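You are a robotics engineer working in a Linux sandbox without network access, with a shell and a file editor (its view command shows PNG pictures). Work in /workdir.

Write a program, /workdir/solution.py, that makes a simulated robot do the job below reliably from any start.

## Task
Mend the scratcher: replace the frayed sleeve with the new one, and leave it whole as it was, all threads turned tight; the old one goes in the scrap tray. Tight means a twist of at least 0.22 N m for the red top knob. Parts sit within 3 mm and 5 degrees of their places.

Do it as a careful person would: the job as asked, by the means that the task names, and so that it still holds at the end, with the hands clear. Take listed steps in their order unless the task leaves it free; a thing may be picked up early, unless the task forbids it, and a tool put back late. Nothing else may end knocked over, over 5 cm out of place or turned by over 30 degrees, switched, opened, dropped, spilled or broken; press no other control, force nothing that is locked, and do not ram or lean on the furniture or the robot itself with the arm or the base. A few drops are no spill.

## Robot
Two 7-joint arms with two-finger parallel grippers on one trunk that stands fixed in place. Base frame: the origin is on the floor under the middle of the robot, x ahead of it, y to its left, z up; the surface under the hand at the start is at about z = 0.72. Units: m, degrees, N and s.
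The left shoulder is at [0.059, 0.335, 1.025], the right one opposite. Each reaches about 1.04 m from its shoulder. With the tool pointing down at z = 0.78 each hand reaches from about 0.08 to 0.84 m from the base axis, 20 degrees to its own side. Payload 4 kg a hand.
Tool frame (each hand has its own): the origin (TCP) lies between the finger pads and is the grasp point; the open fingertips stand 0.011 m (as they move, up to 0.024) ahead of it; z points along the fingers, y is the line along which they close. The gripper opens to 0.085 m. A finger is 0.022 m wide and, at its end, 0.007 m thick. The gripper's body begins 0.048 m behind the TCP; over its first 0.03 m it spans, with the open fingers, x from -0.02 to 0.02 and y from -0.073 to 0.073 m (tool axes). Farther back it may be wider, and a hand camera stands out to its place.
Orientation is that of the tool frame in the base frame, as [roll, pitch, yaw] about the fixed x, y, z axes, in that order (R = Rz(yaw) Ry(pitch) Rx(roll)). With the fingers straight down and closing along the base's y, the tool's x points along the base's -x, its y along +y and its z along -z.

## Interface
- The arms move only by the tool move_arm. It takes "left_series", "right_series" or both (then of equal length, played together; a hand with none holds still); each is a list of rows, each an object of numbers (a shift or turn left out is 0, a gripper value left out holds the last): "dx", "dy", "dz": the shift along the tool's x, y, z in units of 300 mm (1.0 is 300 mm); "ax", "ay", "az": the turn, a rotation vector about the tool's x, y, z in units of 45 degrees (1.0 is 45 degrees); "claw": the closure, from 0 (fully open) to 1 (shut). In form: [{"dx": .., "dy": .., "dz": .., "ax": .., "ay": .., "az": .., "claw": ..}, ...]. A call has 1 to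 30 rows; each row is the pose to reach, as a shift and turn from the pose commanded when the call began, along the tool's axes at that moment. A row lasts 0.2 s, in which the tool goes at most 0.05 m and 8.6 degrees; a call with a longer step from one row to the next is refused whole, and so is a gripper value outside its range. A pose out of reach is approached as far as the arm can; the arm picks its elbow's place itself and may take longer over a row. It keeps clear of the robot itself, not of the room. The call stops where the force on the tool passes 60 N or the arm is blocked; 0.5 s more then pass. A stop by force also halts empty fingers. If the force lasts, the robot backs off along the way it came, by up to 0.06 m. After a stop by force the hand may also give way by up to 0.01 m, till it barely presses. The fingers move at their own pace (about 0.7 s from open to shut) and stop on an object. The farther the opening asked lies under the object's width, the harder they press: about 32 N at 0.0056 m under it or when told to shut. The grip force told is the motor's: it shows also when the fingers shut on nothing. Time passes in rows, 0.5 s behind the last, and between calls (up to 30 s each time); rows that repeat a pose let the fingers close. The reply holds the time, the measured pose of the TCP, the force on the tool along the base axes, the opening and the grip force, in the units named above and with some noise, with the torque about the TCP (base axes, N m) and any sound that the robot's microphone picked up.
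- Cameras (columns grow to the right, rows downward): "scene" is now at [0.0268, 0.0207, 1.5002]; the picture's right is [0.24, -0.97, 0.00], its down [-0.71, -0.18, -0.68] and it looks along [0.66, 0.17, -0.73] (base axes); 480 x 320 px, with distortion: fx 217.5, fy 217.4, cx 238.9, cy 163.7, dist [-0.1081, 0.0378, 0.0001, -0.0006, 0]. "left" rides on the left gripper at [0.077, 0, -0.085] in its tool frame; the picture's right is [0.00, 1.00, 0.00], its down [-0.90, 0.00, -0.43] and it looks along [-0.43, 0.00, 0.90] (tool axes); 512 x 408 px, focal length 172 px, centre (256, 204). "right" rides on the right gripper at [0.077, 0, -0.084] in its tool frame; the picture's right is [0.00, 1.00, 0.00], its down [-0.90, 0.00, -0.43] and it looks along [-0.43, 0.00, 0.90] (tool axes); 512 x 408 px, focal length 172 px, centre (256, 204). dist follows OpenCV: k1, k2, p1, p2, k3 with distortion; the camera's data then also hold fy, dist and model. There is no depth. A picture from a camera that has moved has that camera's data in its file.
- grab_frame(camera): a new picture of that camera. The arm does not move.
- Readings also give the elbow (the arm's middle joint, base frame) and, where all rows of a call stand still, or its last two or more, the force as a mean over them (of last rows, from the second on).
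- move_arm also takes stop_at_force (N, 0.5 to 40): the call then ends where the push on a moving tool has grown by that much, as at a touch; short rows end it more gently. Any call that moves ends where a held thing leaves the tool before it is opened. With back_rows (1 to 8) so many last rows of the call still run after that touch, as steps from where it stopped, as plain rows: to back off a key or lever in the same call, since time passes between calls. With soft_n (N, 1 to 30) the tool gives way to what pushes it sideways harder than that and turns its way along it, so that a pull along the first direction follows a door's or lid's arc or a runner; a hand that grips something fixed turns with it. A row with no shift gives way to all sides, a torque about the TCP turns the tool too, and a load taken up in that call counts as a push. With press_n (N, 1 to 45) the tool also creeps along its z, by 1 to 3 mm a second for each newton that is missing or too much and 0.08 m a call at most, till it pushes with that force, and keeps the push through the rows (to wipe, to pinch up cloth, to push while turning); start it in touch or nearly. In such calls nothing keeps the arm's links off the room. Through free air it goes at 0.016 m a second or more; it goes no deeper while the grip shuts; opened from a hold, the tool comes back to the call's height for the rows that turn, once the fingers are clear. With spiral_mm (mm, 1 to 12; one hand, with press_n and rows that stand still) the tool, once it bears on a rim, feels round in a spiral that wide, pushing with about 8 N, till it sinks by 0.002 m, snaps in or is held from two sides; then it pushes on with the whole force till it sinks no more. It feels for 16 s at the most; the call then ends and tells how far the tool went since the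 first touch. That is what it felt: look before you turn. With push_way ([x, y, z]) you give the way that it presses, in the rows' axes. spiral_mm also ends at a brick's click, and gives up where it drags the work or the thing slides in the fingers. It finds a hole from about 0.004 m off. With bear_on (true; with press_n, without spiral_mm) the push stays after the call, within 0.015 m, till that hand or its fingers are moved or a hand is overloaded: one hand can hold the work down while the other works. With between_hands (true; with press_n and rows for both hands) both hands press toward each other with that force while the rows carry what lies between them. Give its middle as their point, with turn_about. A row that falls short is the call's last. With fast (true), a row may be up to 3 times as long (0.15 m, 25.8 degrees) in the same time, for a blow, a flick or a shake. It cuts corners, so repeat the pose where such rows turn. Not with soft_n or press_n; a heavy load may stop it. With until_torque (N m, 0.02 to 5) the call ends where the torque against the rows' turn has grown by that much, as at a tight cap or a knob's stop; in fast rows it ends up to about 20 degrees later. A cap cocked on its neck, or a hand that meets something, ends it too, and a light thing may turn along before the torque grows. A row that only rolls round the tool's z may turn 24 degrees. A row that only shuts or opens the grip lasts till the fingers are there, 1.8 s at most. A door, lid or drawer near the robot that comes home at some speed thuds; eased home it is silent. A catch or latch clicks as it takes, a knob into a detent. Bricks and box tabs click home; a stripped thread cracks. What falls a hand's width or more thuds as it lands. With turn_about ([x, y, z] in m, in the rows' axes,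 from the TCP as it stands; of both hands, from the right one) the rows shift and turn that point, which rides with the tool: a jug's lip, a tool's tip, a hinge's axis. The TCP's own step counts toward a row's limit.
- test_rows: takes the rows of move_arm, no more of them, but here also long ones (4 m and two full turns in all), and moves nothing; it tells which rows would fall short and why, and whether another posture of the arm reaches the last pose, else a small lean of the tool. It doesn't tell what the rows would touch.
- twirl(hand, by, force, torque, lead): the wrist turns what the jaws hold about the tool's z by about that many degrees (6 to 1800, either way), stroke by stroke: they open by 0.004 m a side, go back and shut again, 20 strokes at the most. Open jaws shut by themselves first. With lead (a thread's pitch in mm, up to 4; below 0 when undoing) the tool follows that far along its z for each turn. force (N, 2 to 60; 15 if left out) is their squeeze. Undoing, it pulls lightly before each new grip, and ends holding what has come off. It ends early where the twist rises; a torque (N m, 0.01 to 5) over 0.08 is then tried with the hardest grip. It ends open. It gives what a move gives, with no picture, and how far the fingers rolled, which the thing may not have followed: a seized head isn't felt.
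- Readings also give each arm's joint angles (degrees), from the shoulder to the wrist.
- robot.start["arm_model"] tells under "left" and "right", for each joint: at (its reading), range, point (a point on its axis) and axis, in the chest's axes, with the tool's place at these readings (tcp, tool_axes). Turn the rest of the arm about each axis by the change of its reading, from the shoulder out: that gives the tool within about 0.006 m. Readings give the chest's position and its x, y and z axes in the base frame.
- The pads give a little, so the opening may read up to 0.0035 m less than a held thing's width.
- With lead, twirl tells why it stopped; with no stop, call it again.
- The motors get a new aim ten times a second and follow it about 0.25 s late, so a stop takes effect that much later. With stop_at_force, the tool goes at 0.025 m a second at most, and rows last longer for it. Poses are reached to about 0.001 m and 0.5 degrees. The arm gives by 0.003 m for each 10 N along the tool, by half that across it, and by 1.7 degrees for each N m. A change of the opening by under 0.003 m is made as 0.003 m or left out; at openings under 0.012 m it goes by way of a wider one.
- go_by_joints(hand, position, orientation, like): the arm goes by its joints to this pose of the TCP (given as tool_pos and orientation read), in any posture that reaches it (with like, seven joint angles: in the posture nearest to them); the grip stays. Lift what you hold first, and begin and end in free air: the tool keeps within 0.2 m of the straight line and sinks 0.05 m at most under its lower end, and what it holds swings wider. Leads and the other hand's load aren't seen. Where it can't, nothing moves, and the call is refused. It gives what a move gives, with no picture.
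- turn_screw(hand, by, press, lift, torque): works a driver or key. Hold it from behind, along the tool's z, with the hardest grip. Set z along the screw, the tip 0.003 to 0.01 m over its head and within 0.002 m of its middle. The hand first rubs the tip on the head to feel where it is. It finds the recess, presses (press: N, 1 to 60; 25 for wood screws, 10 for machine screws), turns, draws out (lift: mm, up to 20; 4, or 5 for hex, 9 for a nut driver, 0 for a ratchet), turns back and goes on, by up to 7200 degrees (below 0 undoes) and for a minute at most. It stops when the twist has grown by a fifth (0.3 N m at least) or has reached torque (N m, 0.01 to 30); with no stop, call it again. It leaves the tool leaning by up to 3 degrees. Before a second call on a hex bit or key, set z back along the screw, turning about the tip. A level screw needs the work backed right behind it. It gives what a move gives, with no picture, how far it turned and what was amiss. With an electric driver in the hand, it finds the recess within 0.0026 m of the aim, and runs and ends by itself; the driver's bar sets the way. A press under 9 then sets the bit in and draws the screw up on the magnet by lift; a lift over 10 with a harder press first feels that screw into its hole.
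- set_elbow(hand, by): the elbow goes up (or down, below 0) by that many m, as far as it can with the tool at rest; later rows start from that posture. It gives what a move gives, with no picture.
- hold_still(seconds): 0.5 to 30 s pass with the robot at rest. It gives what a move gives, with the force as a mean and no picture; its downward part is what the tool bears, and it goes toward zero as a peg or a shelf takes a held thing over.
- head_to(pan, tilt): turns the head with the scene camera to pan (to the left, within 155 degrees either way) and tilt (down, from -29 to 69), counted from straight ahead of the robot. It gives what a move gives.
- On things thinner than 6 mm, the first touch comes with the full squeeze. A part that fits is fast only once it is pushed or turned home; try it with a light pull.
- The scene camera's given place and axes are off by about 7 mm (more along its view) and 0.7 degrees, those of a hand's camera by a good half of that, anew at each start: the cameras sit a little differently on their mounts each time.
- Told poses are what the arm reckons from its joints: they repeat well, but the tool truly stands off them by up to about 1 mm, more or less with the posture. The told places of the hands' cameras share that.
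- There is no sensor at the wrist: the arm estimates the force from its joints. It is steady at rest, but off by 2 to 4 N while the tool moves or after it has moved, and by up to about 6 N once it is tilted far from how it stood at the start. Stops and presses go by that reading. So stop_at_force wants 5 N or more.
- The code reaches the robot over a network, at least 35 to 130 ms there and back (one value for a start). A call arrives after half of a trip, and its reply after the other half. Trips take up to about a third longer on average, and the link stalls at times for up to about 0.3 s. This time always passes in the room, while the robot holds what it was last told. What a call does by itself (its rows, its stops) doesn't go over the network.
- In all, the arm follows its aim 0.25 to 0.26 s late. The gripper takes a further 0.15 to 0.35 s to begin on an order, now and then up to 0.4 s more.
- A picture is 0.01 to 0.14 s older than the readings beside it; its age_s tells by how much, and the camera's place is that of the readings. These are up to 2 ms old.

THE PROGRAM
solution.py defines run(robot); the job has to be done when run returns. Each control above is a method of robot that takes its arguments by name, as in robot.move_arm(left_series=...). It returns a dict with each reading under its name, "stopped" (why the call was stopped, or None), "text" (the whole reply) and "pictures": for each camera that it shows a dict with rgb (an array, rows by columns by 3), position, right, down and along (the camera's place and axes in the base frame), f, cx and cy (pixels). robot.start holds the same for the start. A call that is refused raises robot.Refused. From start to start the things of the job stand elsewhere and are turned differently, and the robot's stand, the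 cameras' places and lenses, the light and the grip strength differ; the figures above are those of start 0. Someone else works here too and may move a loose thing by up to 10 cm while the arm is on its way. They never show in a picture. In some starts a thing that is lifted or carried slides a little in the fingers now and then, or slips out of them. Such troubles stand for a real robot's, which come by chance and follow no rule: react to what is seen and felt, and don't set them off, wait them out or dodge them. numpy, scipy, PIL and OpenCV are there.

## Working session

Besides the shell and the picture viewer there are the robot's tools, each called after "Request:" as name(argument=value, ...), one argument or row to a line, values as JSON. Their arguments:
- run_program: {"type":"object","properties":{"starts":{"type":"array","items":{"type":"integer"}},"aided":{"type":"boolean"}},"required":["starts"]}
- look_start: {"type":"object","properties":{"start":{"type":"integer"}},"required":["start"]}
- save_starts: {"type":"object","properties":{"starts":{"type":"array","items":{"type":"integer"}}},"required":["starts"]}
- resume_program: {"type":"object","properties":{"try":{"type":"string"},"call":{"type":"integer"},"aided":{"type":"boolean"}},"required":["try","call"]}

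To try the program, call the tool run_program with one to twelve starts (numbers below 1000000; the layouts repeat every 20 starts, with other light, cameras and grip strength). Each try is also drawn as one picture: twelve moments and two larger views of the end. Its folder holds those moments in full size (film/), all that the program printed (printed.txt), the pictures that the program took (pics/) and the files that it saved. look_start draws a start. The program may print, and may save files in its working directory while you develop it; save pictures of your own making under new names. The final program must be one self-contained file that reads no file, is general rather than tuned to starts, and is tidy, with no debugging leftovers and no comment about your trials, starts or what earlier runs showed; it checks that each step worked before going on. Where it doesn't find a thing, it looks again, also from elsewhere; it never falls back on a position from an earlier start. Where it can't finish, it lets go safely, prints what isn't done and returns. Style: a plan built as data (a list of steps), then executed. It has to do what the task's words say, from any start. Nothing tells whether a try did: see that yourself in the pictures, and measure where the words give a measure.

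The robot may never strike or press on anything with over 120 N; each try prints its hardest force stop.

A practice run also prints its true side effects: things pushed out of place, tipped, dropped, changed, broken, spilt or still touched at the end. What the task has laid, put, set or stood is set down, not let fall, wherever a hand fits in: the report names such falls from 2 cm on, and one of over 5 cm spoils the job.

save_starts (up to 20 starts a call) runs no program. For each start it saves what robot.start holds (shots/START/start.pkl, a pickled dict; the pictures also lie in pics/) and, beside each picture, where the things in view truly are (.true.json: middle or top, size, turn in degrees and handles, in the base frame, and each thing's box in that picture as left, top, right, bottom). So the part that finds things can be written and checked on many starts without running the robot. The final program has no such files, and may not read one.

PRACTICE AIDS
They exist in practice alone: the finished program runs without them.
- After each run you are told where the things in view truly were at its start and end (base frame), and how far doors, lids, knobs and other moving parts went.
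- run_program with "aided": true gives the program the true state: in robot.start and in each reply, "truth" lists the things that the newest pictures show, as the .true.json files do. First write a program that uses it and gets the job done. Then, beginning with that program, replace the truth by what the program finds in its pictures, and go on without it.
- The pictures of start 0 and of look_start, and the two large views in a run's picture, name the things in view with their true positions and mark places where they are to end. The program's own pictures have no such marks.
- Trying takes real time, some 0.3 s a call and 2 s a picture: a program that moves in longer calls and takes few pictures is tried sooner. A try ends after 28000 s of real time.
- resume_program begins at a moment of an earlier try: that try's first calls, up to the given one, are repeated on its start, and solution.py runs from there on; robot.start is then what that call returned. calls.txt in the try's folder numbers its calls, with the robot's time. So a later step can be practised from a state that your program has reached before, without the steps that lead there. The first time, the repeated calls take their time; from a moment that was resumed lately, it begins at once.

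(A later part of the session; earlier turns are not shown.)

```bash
        last = part.centre
        if last is not None:
            if apart(last, self.scene.post) < 0.025 and self.find_on_post(part):
                return
            stations = [last] + sorted(stations, key=lambda station: apart(station, last))
        refuted = []
        for station in stations:
            view = self.view_from_above(self.nearest_arm(station), part, station, 0.08)
            for _ in range(2):
                found = self.spot(view, part, station, 0.33, refuted)
                if not found:
                    break
                if self.inspect(part, found.centre):
                    return
                refuted.append(found.centre)
        if last is None or not self.find_on_post(part):
            raise Trouble(f'the {part.name} is nowhere to be seen')

    # -- handling

    def reach_round(self, arm, part):
        """Bring the open fingers round a standing part, looking at it again at each stage."""
        scene = self.scene
        arm.open()
        for _ in range(5):
            heading, tilt = scene.heading_for(arm, part, part.centre), scene.tilt_for(arm, part)
            arm.travel(*way_in(*grasp(part, part.centre, heading, tilt))[0])
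            if self.track(arm, part) > 0.02:
                continue
            near = way_in(*grasp(part, part.centre, heading, tilt))[1]
            if norm(near[0] - arm.aim[0]) > 0.03:
                arm.creep(near)
                if self.track(arm, part) > 0.012:
                    continue
            arm.creep(grasp(part, part.centre, heading, tilt))
            moved = self.track(arm, part)
            if moved < 0.008:
                if moved > (0.0008 if part.is_ball else 0.002):
                    arm.creep(grasp(part, part.centre, heading, tilt))
                return
        raise Trouble(f'the {part.name} does not stay in its place')

    @staticmethod
    def close_on(arm, part):
        """Close the fingers, which centres the part between them, and check that it is there."""
        width = arm.grip(2 * part.radius - 0.009)
        if abs(width - 2 * part.radius) > 0.005:
            raise Trouble(f'the fingers missed the {part.name}')
        arm.note_load(part, part.centre, part.axis)
        arm.load_centre[1] = arm.load_axis[1] = 0.0
        arm.load_axis = unit(arm.load_axis)

    def lift_off_post(self, arm):
        """Draw the held part up till it is clear of the stud, if it is round the post."""
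        for _ in range(3):
            centre, axis = arm.load_pose()
            rise = STUD_TOP + 0.012 + arm.load.depth(axis) - centre[2]
            if rise < 0.004 or apart(centre, self.scene.post) > 0.03:
                return
            arm.creep(arm.shifted(UP * rise))
            self.track_load(arm)

    def carry(self, arm, centre, rotation, berth=0.0):
        """Bring the held part over a place, keeping as low as the things on the way allow."""
        self.lift_off_post(arm)
        start = arm.aim
        end = at_height(arm.placing(centre, rotation)[0], start[0][2]), rotation
        line = [start] + arm.between(start, end, 0.025)
        heights = self.scene.carrying_heights(arm, line, berth)
        poses = [start]
        for step in range(len(line) - 1):
            z = max(heights[step:step + 2])
            if abs(z - poses[-1][0][2]) > 0.01:
                poses.append((at_height(line[step][0], z), line[step][1]))
            poses.append((at_height(line[step + 1][0], z), line[step + 1][1]))
        arm.move(*poses[1:], pace=0.028)

    def hover(self, arm, centre):
        """Bring the held part over a place, turned as it is best set down."""
        part, tilt = arm.load, settling(arm.load, arm.load_axis)[1]
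        self.carry(arm, centre, attitude(self.scene.heading_for(arm, part, centre, tilt), tilt))

    def let_go(self, arm, place):
        part, arm.load = arm.load, None
        part.place, (part.centre, part.axis) = place, arm.load_pose()
        arm.open()
        arm.move(way_in(*arm.aim)[1], pace=0.02)

    def set_down(self, arm, centre, place='table'):
        """Lower the held part till it rests at a place, let go, and see how it stays."""
        part, ground = arm.load, self.scene.ground(centre)
        if apart(arm.load_pose()[0], centre) > 0.005 or abs(arm.load_pose()[1][2]) < 0.99:
            self.hover(arm, centre)
        resting = ground + part.depth(arm.load_pose()[1])
        if not arm.lower(arm.load_pose()[0][2] - resting + 0.015) or arm.load_pose()[0][2] > resting + 0.018:
            raise Trouble(f'the {part.name} did not come to rest at the expected height')
        self.let_go(arm, place)
        if part.axis[2] > 0.98:
            part.centre, part.axis = at_height(part.centre, ground + part.below), UP
            self.track(arm, part)
        elif not self.inspect(part, part.centre):
            part.place = 'unknown'

    def right_up(self, part, taker):
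        """Take a fallen or awkwardly placed part from above, and set it down better."""
        ways = [(*way, arm) for arm in self.arms.values() for way in self.scene.ways_to_right(arm, part)]
        if not ways:
            raise Trouble(f'no hand gets at the {part.name}')
        _, offset, rotation, part.axis, arm = min(ways, key=lambda way: way[0])
        self.use(arm).open()
        arm.travel(at_height(part.centre + offset, HIGH - 0.02), rotation)
        arm.creep((part.centre + offset + UP * 0.05, rotation))
        if self.track(arm, part) > 0.01:
            return
        arm.creep((part.centre + offset, rotation))
        self.close_on(arm, part)
        self.set_down(arm, self.scene.free_spot(arm, part, part.centre, taker))

    def make_ready(self, part, goal=None, sides=('left', 'right')):
        """See to it that a part stands where an arm can take it, on to `goal`; returns that arm."""
        scene, arms = self.scene, [self.arms[side] for side in sides]
        for _ in range(8):
            if part.place == 'unknown':
                self.search(part)
            stands = part.axis[2] > 0.98 and (part.place == 'post' or scene.plate_gap(part.centre) > 0)
            arm = stands and scene.best_arm(part, [part.centre] + [goal] * (goal is not None), arms)
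            if arm:
                return self.use(arm)
            if part.place == 'post':
                break
            self.right_up(part, min(arms, key=lambda each: each.distance(scene.post if goal is None else goal)))
        raise Trouble(f'the {part.name} cannot be got hold of')

    def bring_over_post(self, arm, part):
        """Take a part and hold it upright just above the stud."""
        scene = self.scene
        self.see_post(arm, part)
        self.reach_round(arm, part)
        self.close_on(arm, part)
        seat = scene.seat(part)
        rotation = attitude(scene.heading_for(arm, part, seat), scene.tilt_for(arm, part))
        self.carry(arm, seat, rotation, berth=0.09)
        self.track_load(arm)
        if lean_of(rotation.apply(arm.load_axis)) > 10:
            raise Trouble(f'the {part.name} has turned in the fingers')
        arm.move(arm.placing(at_height(seat, STUD_TOP + 0.008 + part.below), arm.upright(rotation)))
        if self.post_has_moved():
            raise Trouble('the scratcher has been moved')

    # -- the knob's thread

    @staticmethod
    def pinch(arm, width):
        if abs(arm.grip(width) - 0.047) > 0.004:
            raise Trouble('the fingers missed the knob')

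    def loosen(self, arm, knob, turns):
        """Turn the knob anticlockwise in strokes, following it up its thread."""
        left = turns * 360
        while left > 1:
            arm.revolve(knob.centre, -min(arm.room_to_turn(knob.centre, -1), left))
            self.pinch(arm, HARD_PINCH)
            angle = min(arm.room_to_turn(knob.centre, 1), left)
            rise = min(angle / 360 * PITCH, knob.seat + THREAD_TURNS * PITCH - knob.centre[2])
            if angle < min(left, 20) or arm.revolve(knob.centre, angle, rise):
                raise Trouble('the hand cannot turn the knob')
            knob.centre = knob.centre + UP * rise
            left -= angle
            arm.grip(LOOSE_PINCH)

    def turn_down(self, arm, knob, width, most=360, rewind=True, **options):
        """One clockwise stroke; returns its angle and the twist that the knob bore at its end."""
        if rewind and arm.room_to_turn(knob.centre, -1) < most:
            arm.revolve(knob.centre, arm.room_to_turn(knob.centre, 1))
        self.pinch(arm, width)
        angle = min(most, arm.room_to_turn(knob.centre, -1))
        drop = np.clip(knob.centre[2] - knob.seat, 0, angle / 360 * PITCH)
        arm.revolve(knob.centre, -angle, -drop, **options)
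        knob.centre = knob.centre - UP * drop
        loaded = arm.steady_torque()
        arm.grip(LOOSE_PINCH)
        return angle, loaded - arm.steady_torque()

    @staticmethod
    def unwind(arm, centre):
        """Turn the open hand back to its easy heading."""
        if lean_of(arm.aim[1].apply(-UP)) < 5:
            arm.revolve(centre, arm.sign * (arm.swing(*arm.aim) - arm.easy_swing(centre)))

    def seat_knob(self, arm, knob):
        """Set the knob on the stud, and give it a first turn before letting go."""
        self.bring_over_post(arm, knob)
        arm.revolve(arm.load_pose()[0], arm.room_to_turn(arm.load_pose()[0], 1) / 2)
        arm.move(arm.placing(at_height(self.scene.post, arm.load_pose()[0][2]), arm.aim[1]))
        arm.lower(0.03, 5.0)
        for _ in range(3):
            self.track_load(arm)
            if abs(arm.load_pose()[0][2] - (knob.seat + THREAD_TURNS * PITCH)) < 0.0022:
                break
            arm.feel_down(6, 4)
        else:
            raise Trouble('the knob does not find the stud')
        knob.place, knob.centre, arm.load = 'post', arm.load_pose()[0], None
        self.turn_down(arm, knob, HARD_PINCH, rewind=False, press_n=4, push_way=arm.aim[1].inv().apply(-UP).tolist())

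    # -- the steps of the plan

    def survey(self):
        """Find the scratcher and the tray with the head camera, and map the table."""
        self.stand_clear()
        for pan, tilt in ((0, 52), (20, 48), (-20, 48), (0, 40), (0, 64)):
            self.link.call('head_to', pan=pan, tilt=tilt)
            view = self.link.look('scene')
            plate = find_plate(view, np.array([0.55, 0.0]), 0.45)
            tray = find_tray(view, np.array([0.55, 0.2]), 0.6)
            if plate and tray:
                self.scene.move_post(*plate[:2])
                self.scene.tray, self.scene.tray_heading = tray[:2]
                self.scene.draw_map(view)
                return
        raise Trouble('the scratcher or the scrap tray is not to be seen')

    def calibrate(self, side):
        """Work out a hand camera's mounting error from several views of the knob."""
        arm, knob, scene = self.use(self.arms[side]), self.parts['knob'], self.scene
        views = [(0, 60, 0, 0.17), (0, 65, 0, 0.075), (-25, 35, -75, 0.07), (-25, 35, 75, 0.07), (-25, 45, 0, 0.07)]
        if scene.tilt_for(arm, knob) == 0:
            views += [(85, 0, 0, 0.048), (-85, 0, 0, 0.048)]
        sightings = []
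        for change, tilt, roll, back in views:
            swing = arm.easy_swing(knob.centre) * (tilt > 0) + change
            rotation = attitude(arm.heading(knob.centre, swing), tilt, roll)
            position = at_height(knob.centre, knob.seat) - rotation.apply(UP * back) + UP * 0.025 * (tilt > 0)
            if not arm.reaches(position, rotation):
                continue
            arm.move((position, rotation))
            view = self.link.look(side)
            found = find_ball(view, knob, knob.centre, 0.13)
            if not found:
                raise Trouble('the knob is not to be seen')
            if apart(found.centre, knob.centre) > 0.02 and sightings:
                scene.move_post(found.centre)
                raise Trouble('the scratcher has been moved')
            scene.move_post(found.centre)
            sightings.append((view, found.centre))
        if len(sightings) < 4:
            raise Trouble(f'the {side} camera got too few views of the knob')
        mount, centre, miss = fit_mount(sightings, knob.seat)
        if miss > 0.002:
            raise Trouble(f'the views of the {side} camera disagree')
        arm.mount = mount
        scene.move_post(centre)
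        arm.rest()
        plate = find_plate(self.link.look('scene'), centre, 0.04)
        if plate and apart(plate[0], centre) < 0.03:
            self.head_error = plate[0] - scene.post

    def locate(self, name):
        self.search(self.parts[name])

    def unscrew(self, name):
        """Unscrew the knob and stand it on the table."""
        knob = self.parts[name]
        arm = self.make_ready(knob)
        if knob.place != 'post':
            return
        self.reach_round(arm, knob)
        turns = THREAD_TURNS + 0.6 - max(0.0, knob.centre[2] - knob.seat - 0.001) / PITCH
        for _ in range(4):
            arm.grip(LOOSE_PINCH)
            self.loosen(arm, knob, turns)
            self.unwind(arm, knob.centre)
            self.close_on(arm, knob)
            seated = arm.aim
            if not arm.try_move(arm.shifted(UP * 0.016), pace=0.003, stop_at_force=7):
                self.set_down(arm, self.scene.free_spot(arm, knob, self.scene.post))
                return
            arm.load, knob.place, turns = None, 'post', 1.5
            arm.move(seated)
        raise Trouble('the knob does not come off')

    def put_aside(self, name):
        """Draw a part off the post and stand it on the table."""
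        part = self.parts[name]
        arm = self.make_ready(part)
        if part.place == 'post':
            self.reach_round(arm, part)
            self.close_on(arm, part)
            self.set_down(arm, self.scene.free_spot(arm, part, self.scene.post))
            self.make_ready(part)

    def scrap(self, name):
        """Draw a part off the post and set it down in the tray."""
        part, scene = self.parts[name], self.scene

        def see_tray():
            tray = find_tray(self.link.look('scene'), scene.tray, 0.15)
            if tray:
                scene.tray, scene.tray_heading = tray[0] - self.head_error, tray[1]

        def in_tray():
            see_tray()
            return box_gap(part.centre, scene.tray, scene.tray_heading, np.subtract(TRAY_HALF, 0.018)) == 0

        if part.place == 'unknown':
            self.search(part)
        if not in_tray():
            arm = self.make_ready(part, scene.tray + UP * part.below,
                                  [min(self.arms.values(), key=lambda each: each.distance(scene.tray)).side])
            self.reach_round(arm, part)
            self.close_on(arm, part)
            self.hover(arm, scene.tray + UP * part.below)
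            see_tray()
            self.set_down(arm, scene.tray + UP * part.below)
            if part.place == 'unknown' or not in_tray():
                raise Trouble(f'the {part.name} is not in the tray')
        part.place = 'tray'

    def slide_on(self, name):
        """Put a sleeve or the collar over the post, and lower it on to its seat."""
        part = self.parts[name]
        arm = self.make_ready(part, self.scene.seat(part))
        if part.place == 'post' and part.centre[2] < part.seat + 0.003:
            return
        self.bring_over_post(arm, part)
        for _ in range(4):
            touched = arm.lower(max(arm.load_pose()[0][2] - part.seat, 0) + 0.008, 7.0)
            if touched and arm.load_pose()[0][2] < part.seat + 0.004:
                break
            arm.feel_down(10, 5)
        if abs(arm.load_pose()[0][2] - part.seat) > 0.006:
            raise Trouble(f'the {part.name} does not go down to its seat')
        self.let_go(arm, 'post')
        part.centre, part.axis = at_height(part.centre, part.seat), UP
        self.track(arm, part)

    def screw_on(self, name):
        """Set the knob on the stud, run it down, and turn it tight."""
        knob = self.parts[name]
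        if knob.place == 'table' and not self.inspect(knob, knob.centre):
            knob.place = 'unknown'
        arm = self.make_ready(knob, self.scene.seat(knob))
        if knob.place == 'post':
            self.reach_round(arm, knob)
            arm.grip(LOOSE_PINCH)
        else:
            self.seat_knob(arm, knob)
        turned = twist = 0.0
        while twist < 0.8 * TIGHT and turned < (THREAD_TURNS + 2) * 360:
            angle, twist = self.turn_down(arm, knob, LIGHT_PINCH)
            print('twist', round(twist, 2), round(turned))
            turned += max(angle, 30)
        for _ in range(4):
            if twist > 1.5 * TIGHT:
                break
            _, twist = self.turn_down(arm, knob, HARD_PINCH, 25, step=1.5, until_torque=0.4)
            print('nip', round(twist, 2))
        self.unwind(arm, knob.centre)
        arm.open()
        arm.move(way_in(*arm.aim)[1])
        self.track(arm, knob)
        if knob.centre[2] > knob.seat + 0.002:
            self.unscrew(name)
            raise Trouble('the knob did not run down its thread')
        if twist < 1.2 * TIGHT:
            raise Trouble('the knob is not tight yet')

    def stand_clear(self):
        for arm in self.arms.values():
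            arm.rest()

    def recover(self):
        """Put down what is held, take the hands out of the things and see where the scratcher is."""
        for arm in self.arms.values():
            if arm.load:
                self.set_down(arm, self.scene.free_spot(arm, arm.load, arm.load_pose()[0]))
            if not arm.resting:
                arm.open()
                if arm.aim[0][2] < HIGH - 0.025:
                    arm.creep((at_height(arm.aim[0], HIGH - 0.02), arm.aim[1]))
        if self.scene.post is not None:
            self.post_has_moved()


PLAN = [
    ('find the scratcher and the tray', Job.survey, ()),
    ('calibrate the left camera', Job.calibrate, ('left',)),
    ('calibrate the right camera', Job.calibrate, ('right',)),
    ('find the new sleeve', Job.locate, ('new',)),
    ('unscrew the knob', Job.unscrew, ('knob',)),
    ('take off the blue sleeve', Job.put_aside, ('blue',)),
    ('take off the collar', Job.put_aside, ('collar',)),
    ('put the frayed sleeve in the scrap tray', Job.scrap, ('frayed',)),
    ('put on the new sleeve', Job.slide_on, ('new',)),
    ('put the collar back', Job.slide_on, ('collar',)),
    ('put the blue sleeve back', Job.slide_on, ('blue',)),
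    ('screw the knob on tight', Job.screw_on, ('knob',)),
    ('take the hands away', Job.stand_clear, ()),
]
TRIES = 5


def attempt(job, action, arguments):
    """Do one step, trying again after trouble; tells whether it got done."""
    for _ in range(TRIES):
        try:
            action(job, *arguments)
            return True
        except Trouble as trouble:
            print(f'  {trouble}')
        for _ in range(TRIES):
            try:
                job.recover()
                break
            except Trouble as trouble:
                print(f'  {trouble}')
    return False


def run(robot):
    job = Job(robot)
    for number, (title, action, arguments) in enumerate(PLAN):
        print(title)
        if not attempt(job, action, arguments):
            attempt(job, Job.stand_clear, ())
            print('Not done: ' + '; '.join(step[0] for step in PLAN[number:]) + '.')
            return
    print('The scratcher is mended.')
E
rm d_job.py; python3 - <<'E'
s=open('c_arm.py').read()
s=s.replace("REST_JOINTS =","HARD_PINCH, LIGHT_PINCH, LOOSE_PINCH = 0.039, 0.0445, 0.064  # openings asked round the knob\nREST_JOINTS =",1)
s=s.replace('''    def rest(self):''','''    def open(self):
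        if self.read('grip_width') < OPEN - 0.004:
            self.grip(OPEN)

    def steady_torque(self):
        """The torque about the vertical, read at rest."""
        self.link.call('hold_still', seconds=0.5)
        return self.read('ft_torque')[2]

    def rest(self):''')
open('c_arm.py','w').write(s)
s=open('../hooks.py').read()
a=s.index("def _wrap_part"); b=s.index("_fp = find_plate")
s=s[:a]+'''def _wrap_part(name):
    f = globals()[name]
    def g(view, part, *a, **k):
        r = f(view, part, *a, **k); t = _true(part); T = _S['truth'].get(_NAMES.get(part.name, part.name), {})
        if _sys._getframe(1).f_code.co_name != '<listcomp>' and _sys._getframe(1).f_code.co_name != 'knob_pose' or name != 'find_ball':
            _say(' see', name, part.name, 'NONE' if not r else f"{_mm(r.centre - t) if t is not None else np.round(r.centre, 4)} {r.score:.2f} lean {lean_of(r.axis):.0f}/{T.get('tilt')} h {heading_of(r.axis):.0f}")
        return r
    globals()[name] = g
for _n in ('find_standing', 'find_ball', 'find_lying', 'knob_pose'): _wrap_part(_n)
'''+s[b:]
s=s.replace("_cal = calibrate\ndef calibrate(*a):","_cal = fit_mount\ndef fit_mount(*a):").replace("np.round(np.degrees(r[0][3:]), 2)","np.round(np.degrees(r[0][3:6]), 2), round(r[0][6], 3)").replace(", *np.round(r[3:], 3))",")").replace("np.zeros(6)","np.zeros(7)")
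s=s.replace("'J', [round(x) for x in r[h + '_joint angles']],","'J', [round(x) for x in r[h + '_joint angles']], 'ez', round(r[h + '_elbow'][2], 2),")
s=s.replace("_sys._getframe(2).f_code.co_name, h[0]","next(n for n in (_sys._getframe(i).f_code.co_name for i in range(2, 9)) if n not in ('try_move', 'move', 'creep', 'play')), h[0]")
s=s.replace("who=[_sys._getframe(i).f_code.co_name for i in range(2, 6)]","who=[f.name for f in _tb.extract_stack()[-12:]]").replace("import pickle as _pk,","import traceback as _tb, pickle as _pk,")
s=s.replace("parts={k: (p.place, p.centre) for","post=job.scene.post if job else None, parts={k: (p.place, p.centre, p.axis) for")
s+='''_fs = Scene.free_spot
def _fs2(self, arm, part, *a):
    t0 = _time.process_time(); r = _fs(self, arm, part, *a); _say(' spot', part.name, arm.side, np.round(r, 2), f'{_time.process_time() - t0:.1f}s'); return r
Scene.free_spot = _fs2
'''
open('../hooks.py','w').write(s)
E
sh ../build.sh; cd /workdir; cat > dev/t_map.py <<'E'
import pickle,glob,time
exec(open('dev/main.py').read())
class R:
    def __init__(s,st): s.start=pickle.load(open(f'shots/{st}/start.pkl','rb'))
ims=[]
for st in range(20):
    j=Job(R(st)); sc=j.scene; v=View(j.link.readings['pictures']['scene'])
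    fs=sorted(glob.glob(f'runs/*_start{st}/p000[3-9].pkl'))
    if fs: v=View(pickle.load(open(fs[-1] if 'scene' in pickle.load(open(fs[-1],'rb'))['pictures'] else [f for f in fs if 'scene' in pickle.load(open(f,'rb'))['pictures']][-1],'rb'))['pictures']['scene'])
    sc.move_post(*find_plate(v,np.array([.55,0]),.45)[:2]); sc.tray,sc.tray_heading=find_tray(v,np.array([.55,.2]),.6)[:2]; sc.draw_map(v)
    import json
    T={t['name']:t for t in (lambda j:j if isinstance(j,list) else j['things'])(json.load(open(glob.glob(f'shots/{st}/pics/*scene.true.json')[0])))}
    n=sc.parts['new']; n.place='table'; n.centre=np.array(T['new sleeve']['centre'])
    g=Grid(np.array([.55,0,.72]),.8,.005); im=g.read(v,v.picture['rgb'])[...,::-1].copy()
    im[sc.on_map(sc.free,g.points)==0]//=2; im[sc.on_map(sc.clutter,g.points)==0]=(200,0,200); im[(sc.on_map(sc.inland,g.points)>0)&(sc.on_map(sc.inland,g.points)<0.015)]=(0,255,255)
    px=lambda p:tuple(int(x) for x in ((p-g.points[0,0])[:2]/.005)[::-1]); out=f'{st}'; t0=time.time()
    for k,c in(('knob',(0,0,255)),('blue',(255,0,0)),('collar',(255,255,255))):
        p=sc.parts[k]; arm=sc.best_arm(p,[p.centre],sc.arms); p.place='hand'; p.centre=sc.free_spot(arm,p,sc.post); p.place='table'; cv2.circle(im,px(p.centre),6,c,-1); out+=f' {k}:{arm.side[0]} {sc.tilt_for(arm,p):.0f} d{apart(p.centre,sc.post):.2f}'
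    sc.parts['frayed'].place='tray'; sc.parts['frayed'].centre=sc.tray+UP*.039
    out+=' | fr %.3f'%sc.approach(sc.arms[0],n,sc.seat(n))[1]
    for k in('new','collar','blue','knob'):
        p=sc.parts[k]; arm=sc.best_arm(p,[p.centre,sc.seat(p)],sc.arms); h,r=sc.approach(arm,p,p.centre); h2,r2=sc.approach(arm,p,sc.seat(p)); out+=f' {k}:{arm.side[0]} {r:.3f} {r2:.3f}'
        cv2.line(im,px(p.centre),px(p.centre-level(h)*.2),(0,0,0),1); p.place='post'; p.centre=sc.seat(p)
    print(out,f'{time.time()-t0:.1f}s')
    im=im[::-1,::-1][45:255].copy(); cv2.putText(im,str(st),(5,18),0,0.6,(0,255,255),2); ims.append(im)
cv2.imwrite('pics/a.png',np.vstack([np.hstack(ims[i:i+4]) for i in range(0,20,4)]))
E
python3 dev/t_map.py
```

```text
77:    def between(self, start, end, pace):
113:            path += self.between(start, end, pace)
191:        return turn_between(rotation.apply(self.load_axis), UP) * rotation
1539 main.py
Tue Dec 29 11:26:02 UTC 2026
0 knob:l 0 d0.19 blue:l 65 d0.19 collar:l 65 d0.25 | fr 0.036 new:r 0.047 0.036 collar:l 0.022 0.081 blue:l 0.033 0.128 knob:l 0.028 0.174 0.0s
1 knob:r 0 d0.21 blue:r 65 d0.23 collar:r 65 d0.20 | fr 0.032 new:r 0.043 0.036 collar:r 0.017 0.081 blue:r 0.028 0.128 knob:r 0.054 0.174 0.0s
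2 knob:r 0 d0.24 blue:r 65 d0.23 collar:r 65 d0.20 | fr 0.036 new:r 0.213 0.029 collar:r 0.030 0.069 blue:r 0.051 0.128 knob:r 0.046 0.174 0.0s
3 knob:r 0 d0.21 blue:r 65 d0.22 collar:r 65 d0.23 | fr 0.034 new:r 0.043 0.036 collar:r 0.045 0.081 blue:l 0.039 0.128 knob:r 0.048 0.174 0.0s
4 knob:r 0 d0.20 blue:r 65 d0.23 collar:r 65 d0.22 | fr 0.025 new:r 0.091 0.036 collar:r 0.045 0.081 blue:l 0.032 0.128 knob:r 0.041 0.174 0.0s
5 knob:r 0 d0.25 blue:r 65 d0.21 collar:r 65 d0.21 | fr 0.036 new:r 0.061 0.036 collar:r 0.017 0.081 blue:r 0.033 0.128 knob:r 0.049 0.174 0.1s
6 knob:r 0 d0.23 blue:r 65 d0.24 collar:r 65 d0.20 | fr 0.024 new:l 0.043 0.024 collar:r 0.046 0.081 blue:l 0.086 0.128 knob:r 0.061 0.174 0.0s
7 knob:l 0 d0.20 blue:l 65 d0.23 collar:l 65 d0.26 | fr 0.029 new:r 0.090 0.036 collar:r 0.077 0.081 blue:l 0.038 0.128 knob:l 0.028 0.174 0.1s
8 knob:r 0 d0.22 blue:r 65 d0.21 collar:r 65 d0.34 | fr 0.036 new:r 0.068 0.036 collar:r 0.083 0.081 blue:r 0.033 0.128 knob:r 0.041 0.174 0.0s
9 knob:l 0 d0.17 blue:l 65 d0.22 collar:l 65 d0.23 | fr 0.036 new:r 0.158 0.036 collar:l 0.023 0.081 blue:l 0.040 0.128 knob:l 0.022 0.172 0.1s
10 knob:l 0 d0.18 blue:l 65 d0.24 collar:l 65 d0.18 | fr 0.024 new:r 0.053 0.036 collar:l 0.019 0.067 blue:l 0.058 0.128 knob:l 0.022 0.172 0.0s
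11 knob:l 0 d0.20 blue:l 65 d0.23 collar:l 65 d0.22 | fr 0.033 new:r 0.153 0.036 collar:l 0.018 0.071 blue:l 0.024 0.128 knob:l 0.031 0.174 0.1s
12 knob:r 0 d0.18 blue:r 65 d0.24 collar:r 65 d0.26 | fr 0.036 new:r 0.107 0.036 collar:r 0.016 0.081 blue:r 0.039 0.128 knob:r 0.016 0.174 0.1s
13 knob:r 0 d0.18 blue:r 65 d0.24 collar:r 65 d0.20 | fr 0.036 new:r 0.059 0.036 collar:r 0.019 0.081 blue:r 0.040 0.128 knob:r 0.045 0.174 0.1s
14 knob:l 0 d0.19 blue:l 65 d0.21 collar:l 65 d0.25 | fr 0.036 new:r 0.096 0.036 collar:l 0.043 0.081 blue:l 0.018 0.128 knob:l 0.035 0.174 0.1s
15 knob:r 0 d0.20 blue:r 65 d0.20 collar:r 65 d0.20 | fr 0.036 new:r 0.060 0.036 collar:r 0.055 0.081 blue:r 0.028 0.128 knob:r 0.048 0.174 0.0s
16 knob:r 0 d0.22 blue:r 65 d0.25 collar:r 65 d0.34 | fr 0.036 new:r 0.060 0.036 collar:r 0.098 0.081 blue:r 0.029 0.128 knob:r 0.070 0.174 0.1s
17 knob:r 0 d0.19 blue:r 65 d0.23 collar:r 65 d0.24 | fr 0.036 new:r 0.034 0.025 collar:r 0.016 0.066 blue:r 0.063 0.128 knob:r 0.022 0.174 0.1s
18 knob:r 0 d0.19 blue:r 65 d0.24 collar:r 65 d0.32 | fr 0.023 new:r 0.048 0.036 collar:r 0.068 0.081 blue:r 0.030 0.128 knob:r 0.059 0.174 0.0s
19 knob:r 0 d0.20 blue:r 65 d0.18 collar:r 65 d0.32 | fr 0.036 new:r 0.033 0.036 collar:r 0.070 0.081 blue:r 0.029 0.128 knob:r 0.058 0.174 0.0s
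```

View /workdir/pics/a.png

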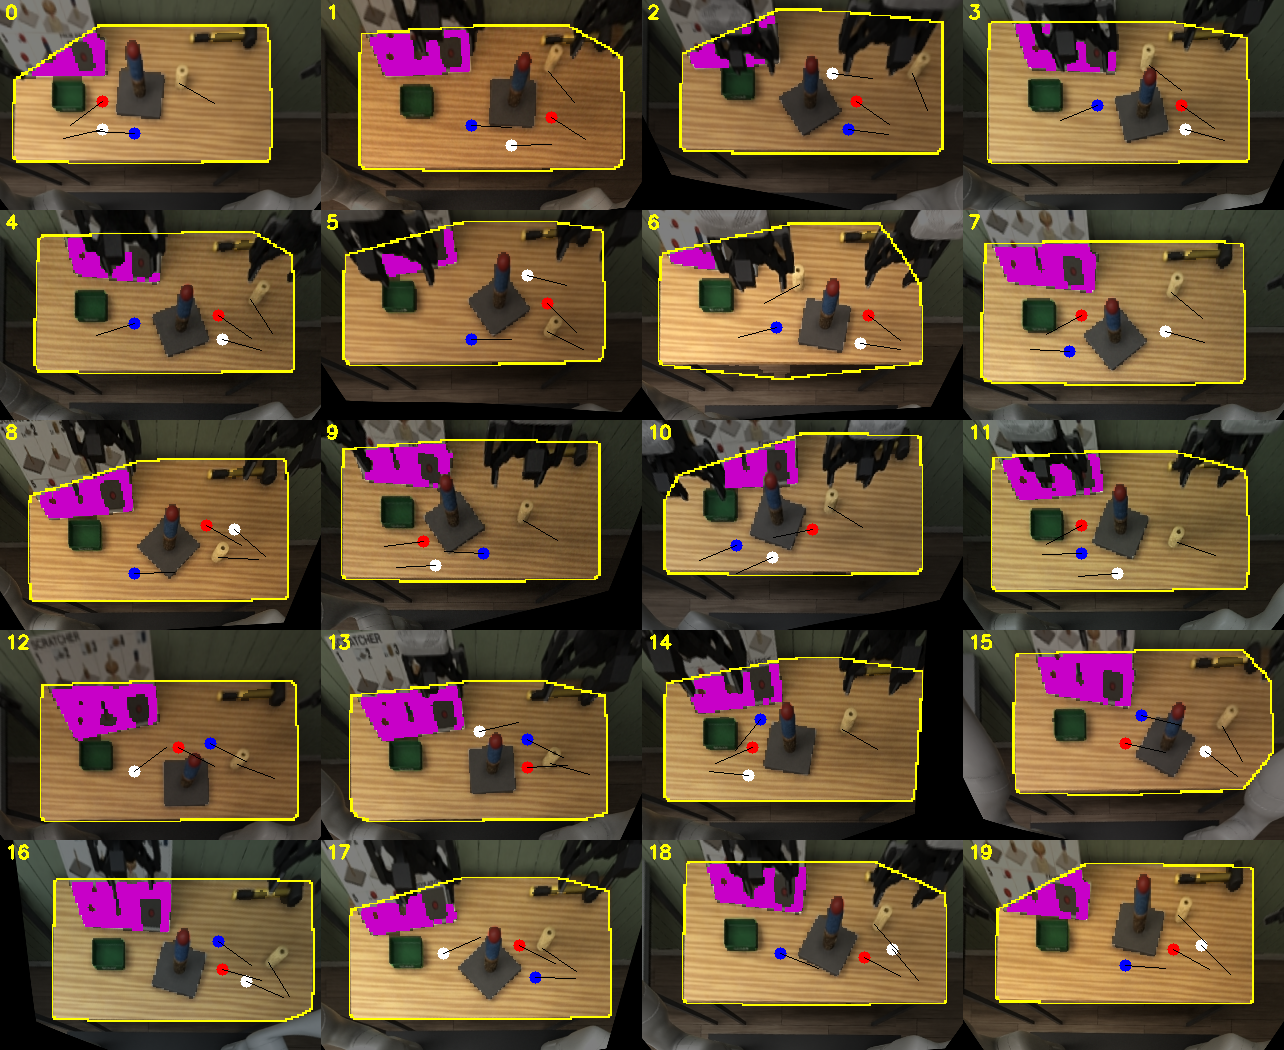

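```bash
cd /workdir && cat dev/build.sh && cat dev/src/a_head.py && cat dev/src/c_arm.py
```

```text
cd /workdir/dev; cat src/[a-z]_*.py > main.py
if [ "$1" = final ]; then cp main.py ../solution.py; else cat main.py hooks.py $@ > ../solution.py; fi
python3 -m pyflakes main.py 2>/dev/null; python3 -m py_compile ../solution.py; wc -l main.py; date
"""Mend the scratcher: swap its frayed sleeve for the new one and screw the knob tight again.

The head camera maps the table; the hand cameras, calibrated on the red knob, measure each
part just before it is taken and again in the fingers. PLAN, at the end, lists the steps.
Lengths are in metres and angles in degrees, in the robot's base frame.
"""
from dataclasses import dataclass, field

import cv2
import numpy as np
from scipy.optimize import least_squares
from scipy.spatial.transform import Rotation

UP = np.array([0.0, 0.0, 1.0])

# Sizes and heights of the things of the job.
TABLE = 0.72
PLATE_HALF, PLATE_TOP = 0.11, TABLE + 0.022
POST_TOP, STUD_TOP = TABLE + 0.192, TABLE + 0.204
POST_RADIUS, BORE = 0.008, 0.0095
FLAT_RADIUS = 0.0187
TRAY_HALF, TRAY_FLOOR, TRAY_RIM = (0.075, 0.065), TABLE + 0.004, TABLE + 0.035
PITCH, THREAD_TURNS, TIGHT = 0.00125, 6.4, 0.22


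@dataclass(eq=False)
class Part:
    """A loose part of the scratcher. The knob's centre is that of its ball."""
    name: str
    colour: str
    radius: float
    below: float  # from the centre to the underside
    above: float  # from the centre to the top
    seat: float  # height of the centre on the post
    place: str = 'post'  # 'post', 'table', 'hand', 'tray' or 'unknown'
    centre: np.ndarray = None
    axis: np.ndarray = field(default_factory=UP.copy)

    @property
    def is_ball(self):
        return self.colour == 'red'

    def depth(self, axis):
        """How far the part reaches below its centre when its axis points this way."""
        lean = np.radians(lean_of(axis))
        if self.is_ball:
            return self.radius if lean > 0.7 else self.below * np.cos(lean) + FLAT_RADIUS * np.sin(lean)
        return self.below * abs(np.cos(lean)) + self.radius * np.sin(lean)


@dataclass
class Sighting:
    centre: np.ndarray
    axis: np.ndarray
    score: float


def make_parts():
    return {
        'knob': Part('red knob', 'red', 0.024, 0.015, 0.024, POST_TOP + 0.015),
        'blue': Part('blue sleeve', 'blue', 0.028, 0.039, 0.039, PLATE_TOP + 0.131),
        'collar': Part('wooden collar', 'wood', 0.0295, 0.007, 0.007, PLATE_TOP + 0.085),
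        'frayed': Part('frayed sleeve', 'brown', 0.028, 0.039, 0.039, PLATE_TOP + 0.039),
        'new': Part('new sleeve', 'beige', 0.028, 0.039, 0.039, PLATE_TOP + 0.039, 'unknown'),
    }


class Trouble(Exception):
    """A step did not work out; it may be tried again."""


# ---------------------------------------------------------------- geometry

def norm(vectors):
    return np.linalg.norm(vectors, axis=-1)


def unit(vectors):
    return vectors / np.maximum(norm(vectors), 1e-12)[..., None]


def at_height(point, z):
    return np.array([point[0], point[1], z])


def level(heading):
    """The horizontal unit vector with this heading (or one for each of several)."""
    angle = np.radians(heading)
    return np.stack([np.cos(angle), np.sin(angle), np.zeros_like(angle)], axis=-1)


def heading_of(vector):
    return np.degrees(np.arctan2(vector[1], vector[0]))


def wrap(angle):
    return (angle + 180) % 360 - 180


def lean_of(axis):
    return np.degrees(np.arccos(np.clip(axis[2], -1, 1)))


def turn_between(start, end):
    """The shortest rotation that takes one unit vector to another."""
    about = np.cross(start, end) + [1e-9, 0, 0]
    return Rotation.from_rotvec(unit(about) * np.arctan2(norm(about), start @ end))


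def attitude(heading, tilt, roll=0.0):
    """The tool pointing down, tilted towards the heading; with no roll its camera is on top."""
    return Rotation.from_euler('ZYZ', [heading, 180 - tilt, 180 + roll], degrees=True)


# ---------------------------------------------------------------- the arms

OPEN = 0.085
WRIST = 0.31  # from the TCP back to the wrist
HIGH = STUD_TOP + 0.07  # a TCP this high clears the whole scratcher
GUARD = 12.0  # N: ends a move that should meet nothing
SIDE_TILT = 65.0  # sleeves are held from the side, so that the post can pass through them
HARD_PINCH, LIGHT_PINCH, LOOSE_PINCH = 0.039, 0.0445, 0.064  # openings asked round the knob
REST_JOINTS = [-20, 6, 14, 100, -28, 72, 87]

CAMERA = np.array([0.077, 0.0, -0.085])  # in tool axes

# The open hand and the wrist as spheres in tool axes: x, y, z, radius.
HAND = np.array([[x, y * side, z, r] for side in (-1, 1) for x, y, z, r in (
    (0.006, 0.045, 0.012, 0.007), (-0.006, 0.045, 0.012, 0.007), (0, 0.049, -0.008, 0.013),
    (0, 0.053, -0.035, 0.02), (0, 0.053, -0.065, 0.022))]
    + [[0, 0, -0.09, 0.042], [0.077, 0, -0.095, 0.028]]
    + [[0, 0, z, 0.05] for z in np.arange(-0.14, -0.35, -0.04)])


class Link:
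    """The robot's controls, keeping the newest readings."""

    def __init__(self, robot):
        self.robot = robot
        self.readings = dict(robot.start)

    def call(self, control, **arguments):
        try:
            reply = getattr(self.robot, control)(**arguments)
        except self.robot.Refused as refusal:
            raise Trouble(f'{control} was refused: {refusal}') from refusal
        self.readings.update(reply)
        return reply

    def look(self, camera, mount=np.zeros(7)):
        return View(self.call('grab_frame', camera=camera)['pictures'][camera], mount)


class Arm:
    """One arm with its hand, its camera and the part that it holds."""

    def __init__(self, link, side):
        self.link, self.side = link, side
        self.sign = 1 if side == 'left' else -1
        self.shoulder = np.array([0.06, 0.335 * self.sign, 1.025])
        self.mount = np.zeros(7)
        self.resting = False
        self.load = None
        self.load_centre, self.load_axis = np.zeros(3), -UP  # in tool axes
        self.aim = self.pose()  # rows count from the commanded pose, which is kept here

    def read(self, name):
        return np.array(self.link.readings[f'{self.side}_{name}'], float)

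    def pose(self):
        return self.read('tool_pos'), Rotation.from_euler('xyz', self.read('orientation'), degrees=True)

    def look(self):
        return self.link.look(self.side, self.mount)

    def distance(self, point):
        return norm((point - self.shoulder)[:2])

    def reaches(self, position, rotation, slack=0.0):
        return 0.29 < norm(position - rotation.apply(UP * WRIST) - self.shoulder) < 0.723 + slack

    def heading(self, point, swing):
        """The heading at a point that is swung inwards by so much from straight out."""
        return heading_of(point - self.shoulder) - self.sign * swing

    def swing(self, position, rotation):
        return wrap(self.sign * (self.heading(position, 0) - heading_of(rotation.apply([0, 1.0, 0])) - 90))

    def easy_swing(self, point):
        return np.interp(self.distance(point), [0.36, 0.5, 0.6, 0.7, 0.8, 0.9], [85, 55, 45, 40, 35, 25])

    def between(self, start, end, pace):
        """Poses along a straight line, turning the way that keeps the wrist from winding up."""
        yaw = wrap(self.heading(end[0], 0) - self.heading(start[0], 0))
        yaw -= self.sign * (self.swing(*end) - self.swing(*start))
        rest = (start[1].inv() * Rotation.from_euler('z', -yaw, degrees=True) * end[1]).as_rotvec()
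        count = int(max(norm(end[0] - start[0]) / pace, (abs(yaw) + np.degrees(norm(rest))) / 8)) + 1
        return [(start[0] + share * (end[0] - start[0]),
                 Rotation.from_euler('z', share * yaw, degrees=True) * start[1] * Rotation.from_rotvec(share * rest))
                for share in np.arange(1, count + 1) / count]

    @staticmethod
    def row(shift=(0, 0, 0), turn=(0, 0, 0)):
        return dict(zip(('dx', 'dy', 'dz', 'ax', 'ay', 'az'),
                        [float(s) / 0.3 for s in shift] + [float(t) / 45 for t in turn]))

    def play(self, rows, end, **options):
        """Run rows that lead to the pose `end`; tells why they stopped, if they did."""
        self.resting = False
        stopped = self.link.call('move_arm', **{f'{self.side}_series': rows}, **options)['stopped']
        position, rotation = self.pose()
        miss, twist = position - end[0], (rotation * end[1].inv()).as_rotvec()
        if stopped or 'press_n' in options or norm(miss) > 0.004 or norm(twist) > 0.03:
            self.aim = position, rotation
        else:
            share = 0.25 if norm(self.read('contact_force')) < 6 else 0.0
            self.aim = end[0] + share * miss, Rotation.from_rotvec(share * twist) * end[1]
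        part = self.load
        if part and self.read('grip_width') < 2 * part.radius - 0.0068:
            part.place, part.centre, self.load = 'unknown', self.load_pose()[0], None
            raise Trouble(f'the {part.name} slipped out of the {self.side} hand')
        return stopped

    def try_move(self, *poses, pace=0.04, **options):
        """Go through the poses in straight lines; tells why it stopped short, if it did."""
        path = []
        for start, end in zip((self.aim,) + poses, poses):
            path += self.between(start, end, pace)
        while path:
            position, rotation = self.aim
            turns = [(rotation.inv() * pose[1]).as_rotvec(degrees=True) for pose in path[:30]]
            count = next((i for i, turn in enumerate(turns) if norm(turn) > 160), len(turns))
            rows = [self.row(rotation.inv().apply(pose[0] - position), turn)
                    for pose, turn in zip(path[:count], turns)]
            stopped = self.play(rows, path[count - 1], **options)
            if stopped:
                return stopped
            if norm(self.aim[0] - path[count - 1][0]) > 0.008:
                return 'the pose is out of reach'
            path = path[count:]
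        return None

    def move(self, *poses, **options):
        stopped = self.try_move(*poses, **options)
        if stopped:
            raise Trouble(f'the {self.side} arm did not get there: {stopped}')

    def creep(self, *poses):
        """A slow move among the things, which a light touch ends."""
        self.move(*poses, pace=0.01, stop_at_force=GUARD)

    def shifted(self, shift):
        return self.aim[0] + shift, self.aim[1]

    def lower(self, depth, force=6.0):
        """Go down by at most `depth`; tells whether something was touched."""
        return bool(self.try_move(self.shifted(-UP * depth), pace=0.005, stop_at_force=force))

    def travel(self, position, rotation):
        """Go to a pose above the things, by way of a safe height."""
        here, held = self.aim
        poses = [(position, rotation)]
        if norm((position - here)[:2]) > 0.03:
            for spot, turn in ((position, rotation), (here, held)):
                lifted = at_height(spot, max(spot[2], HIGH))
                while not self.reaches(lifted, turn) and lifted[2] > max(spot[2], HIGH - 0.015):
                    lifted = lifted - UP * 0.005
                poses.insert(0, (lifted, turn))
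        self.move(*poses)

    def grip(self, width):
        self.play([{'claw': 1 - width / OPEN}], self.aim)
        return float(self.read('grip_width'))

    def open(self):
        if self.read('grip_width') < OPEN - 0.004:
            self.grip(OPEN)

    def steady_torque(self):
        """The torque about the vertical, read at rest."""
        self.link.call('hold_still', seconds=0.5)
        return self.read('ft_torque')[2]

    def rest(self):
        """Go to a pose and posture in which the arm neither hides the table nor hinders the other."""
        if self.resting:
            return
        position, rotation = np.array([0.45, 0.42 * self.sign, 1.08]), attitude(-45 * self.sign, 25)
        if self.aim[0][2] < HIGH + 0.05:
            self.travel(position, rotation)
        if abs(self.read('joint angles') - REST_JOINTS).max() > 30:
            self.link.call('go_by_joints', hand=self.side, position=position.tolist(), like=REST_JOINTS,
                           orientation=rotation.as_euler('xyz', degrees=True).tolist())
            self.aim = self.pose()
        if norm(self.aim[0] - position) > 0.005:
            self.move((position, rotation))
        self.resting = True

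    def note_load(self, part, centre, axis):
        position, rotation = self.pose()
        self.load, part.place = part, 'hand'
        self.load_centre, self.load_axis = rotation.inv().apply(centre - position), rotation.inv().apply(axis)

    def load_pose(self):
        """Centre and axis of the held part."""
        position, rotation = self.pose()
        return position + rotation.apply(self.load_centre), rotation.apply(self.load_axis)

    def placing(self, centre, rotation):
        """The pose with this rotation that brings the held part's centre to a place."""
        return centre - rotation.apply(self.load_centre), rotation

    def upright(self, rotation):
        """The nearest rotation in which the held part stands upright."""
        return turn_between(rotation.apply(self.load_axis), UP) * rotation

    def feel_down(self, force, width_mm):
        """Press the held part down and let it feel round for the post."""
        way = self.aim[1].inv().apply(-UP).tolist()
        self.play([self.row()] * 3, self.aim, press_n=force, spiral_mm=width_mm, push_way=way)

    def room_to_turn(self, centre, sense):
        """How far the hand can turn about the vertical through `centre` (+1: anticlockwise)."""
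        position, rotation = self.aim
        limit = 160 if lean_of(rotation.apply(-UP)) < 5 else 75
        most = limit + sense * self.sign * self.swing(position, rotation)
        for angle in range(0, int(most), 2):
            turn = Rotation.from_euler('z', sense * (angle + 2), degrees=True)
            if not self.reaches(centre + turn.apply(position - centre), turn * rotation, 0.004):
                return angle
        return max(most, 0)

    def revolve(self, centre, angle, rise=0.0, step=24.0, **options):
        """Turn about the vertical through `centre`, anticlockwise from above, while rising."""
        position, rotation = self.aim
        way = rotation.inv().apply(UP)
        if lean_of(-way) < 5:
            way, centre = -UP, position
        else:
            step = min(step, 8.0)
            options['turn_about'] = rotation.inv().apply(centre - position).tolist()
        count = int(abs(angle) / step) + 1
        rows = [self.row(way * rise * i / count, way * angle * i / count) for i in range(1, count + 1)]
        turn = Rotation.from_rotvec(rotation.apply(way) * angle, degrees=True)
        return self.play(rows, (centre + turn.apply(position - centre) + UP * rise, turn * rotation), **options)
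```

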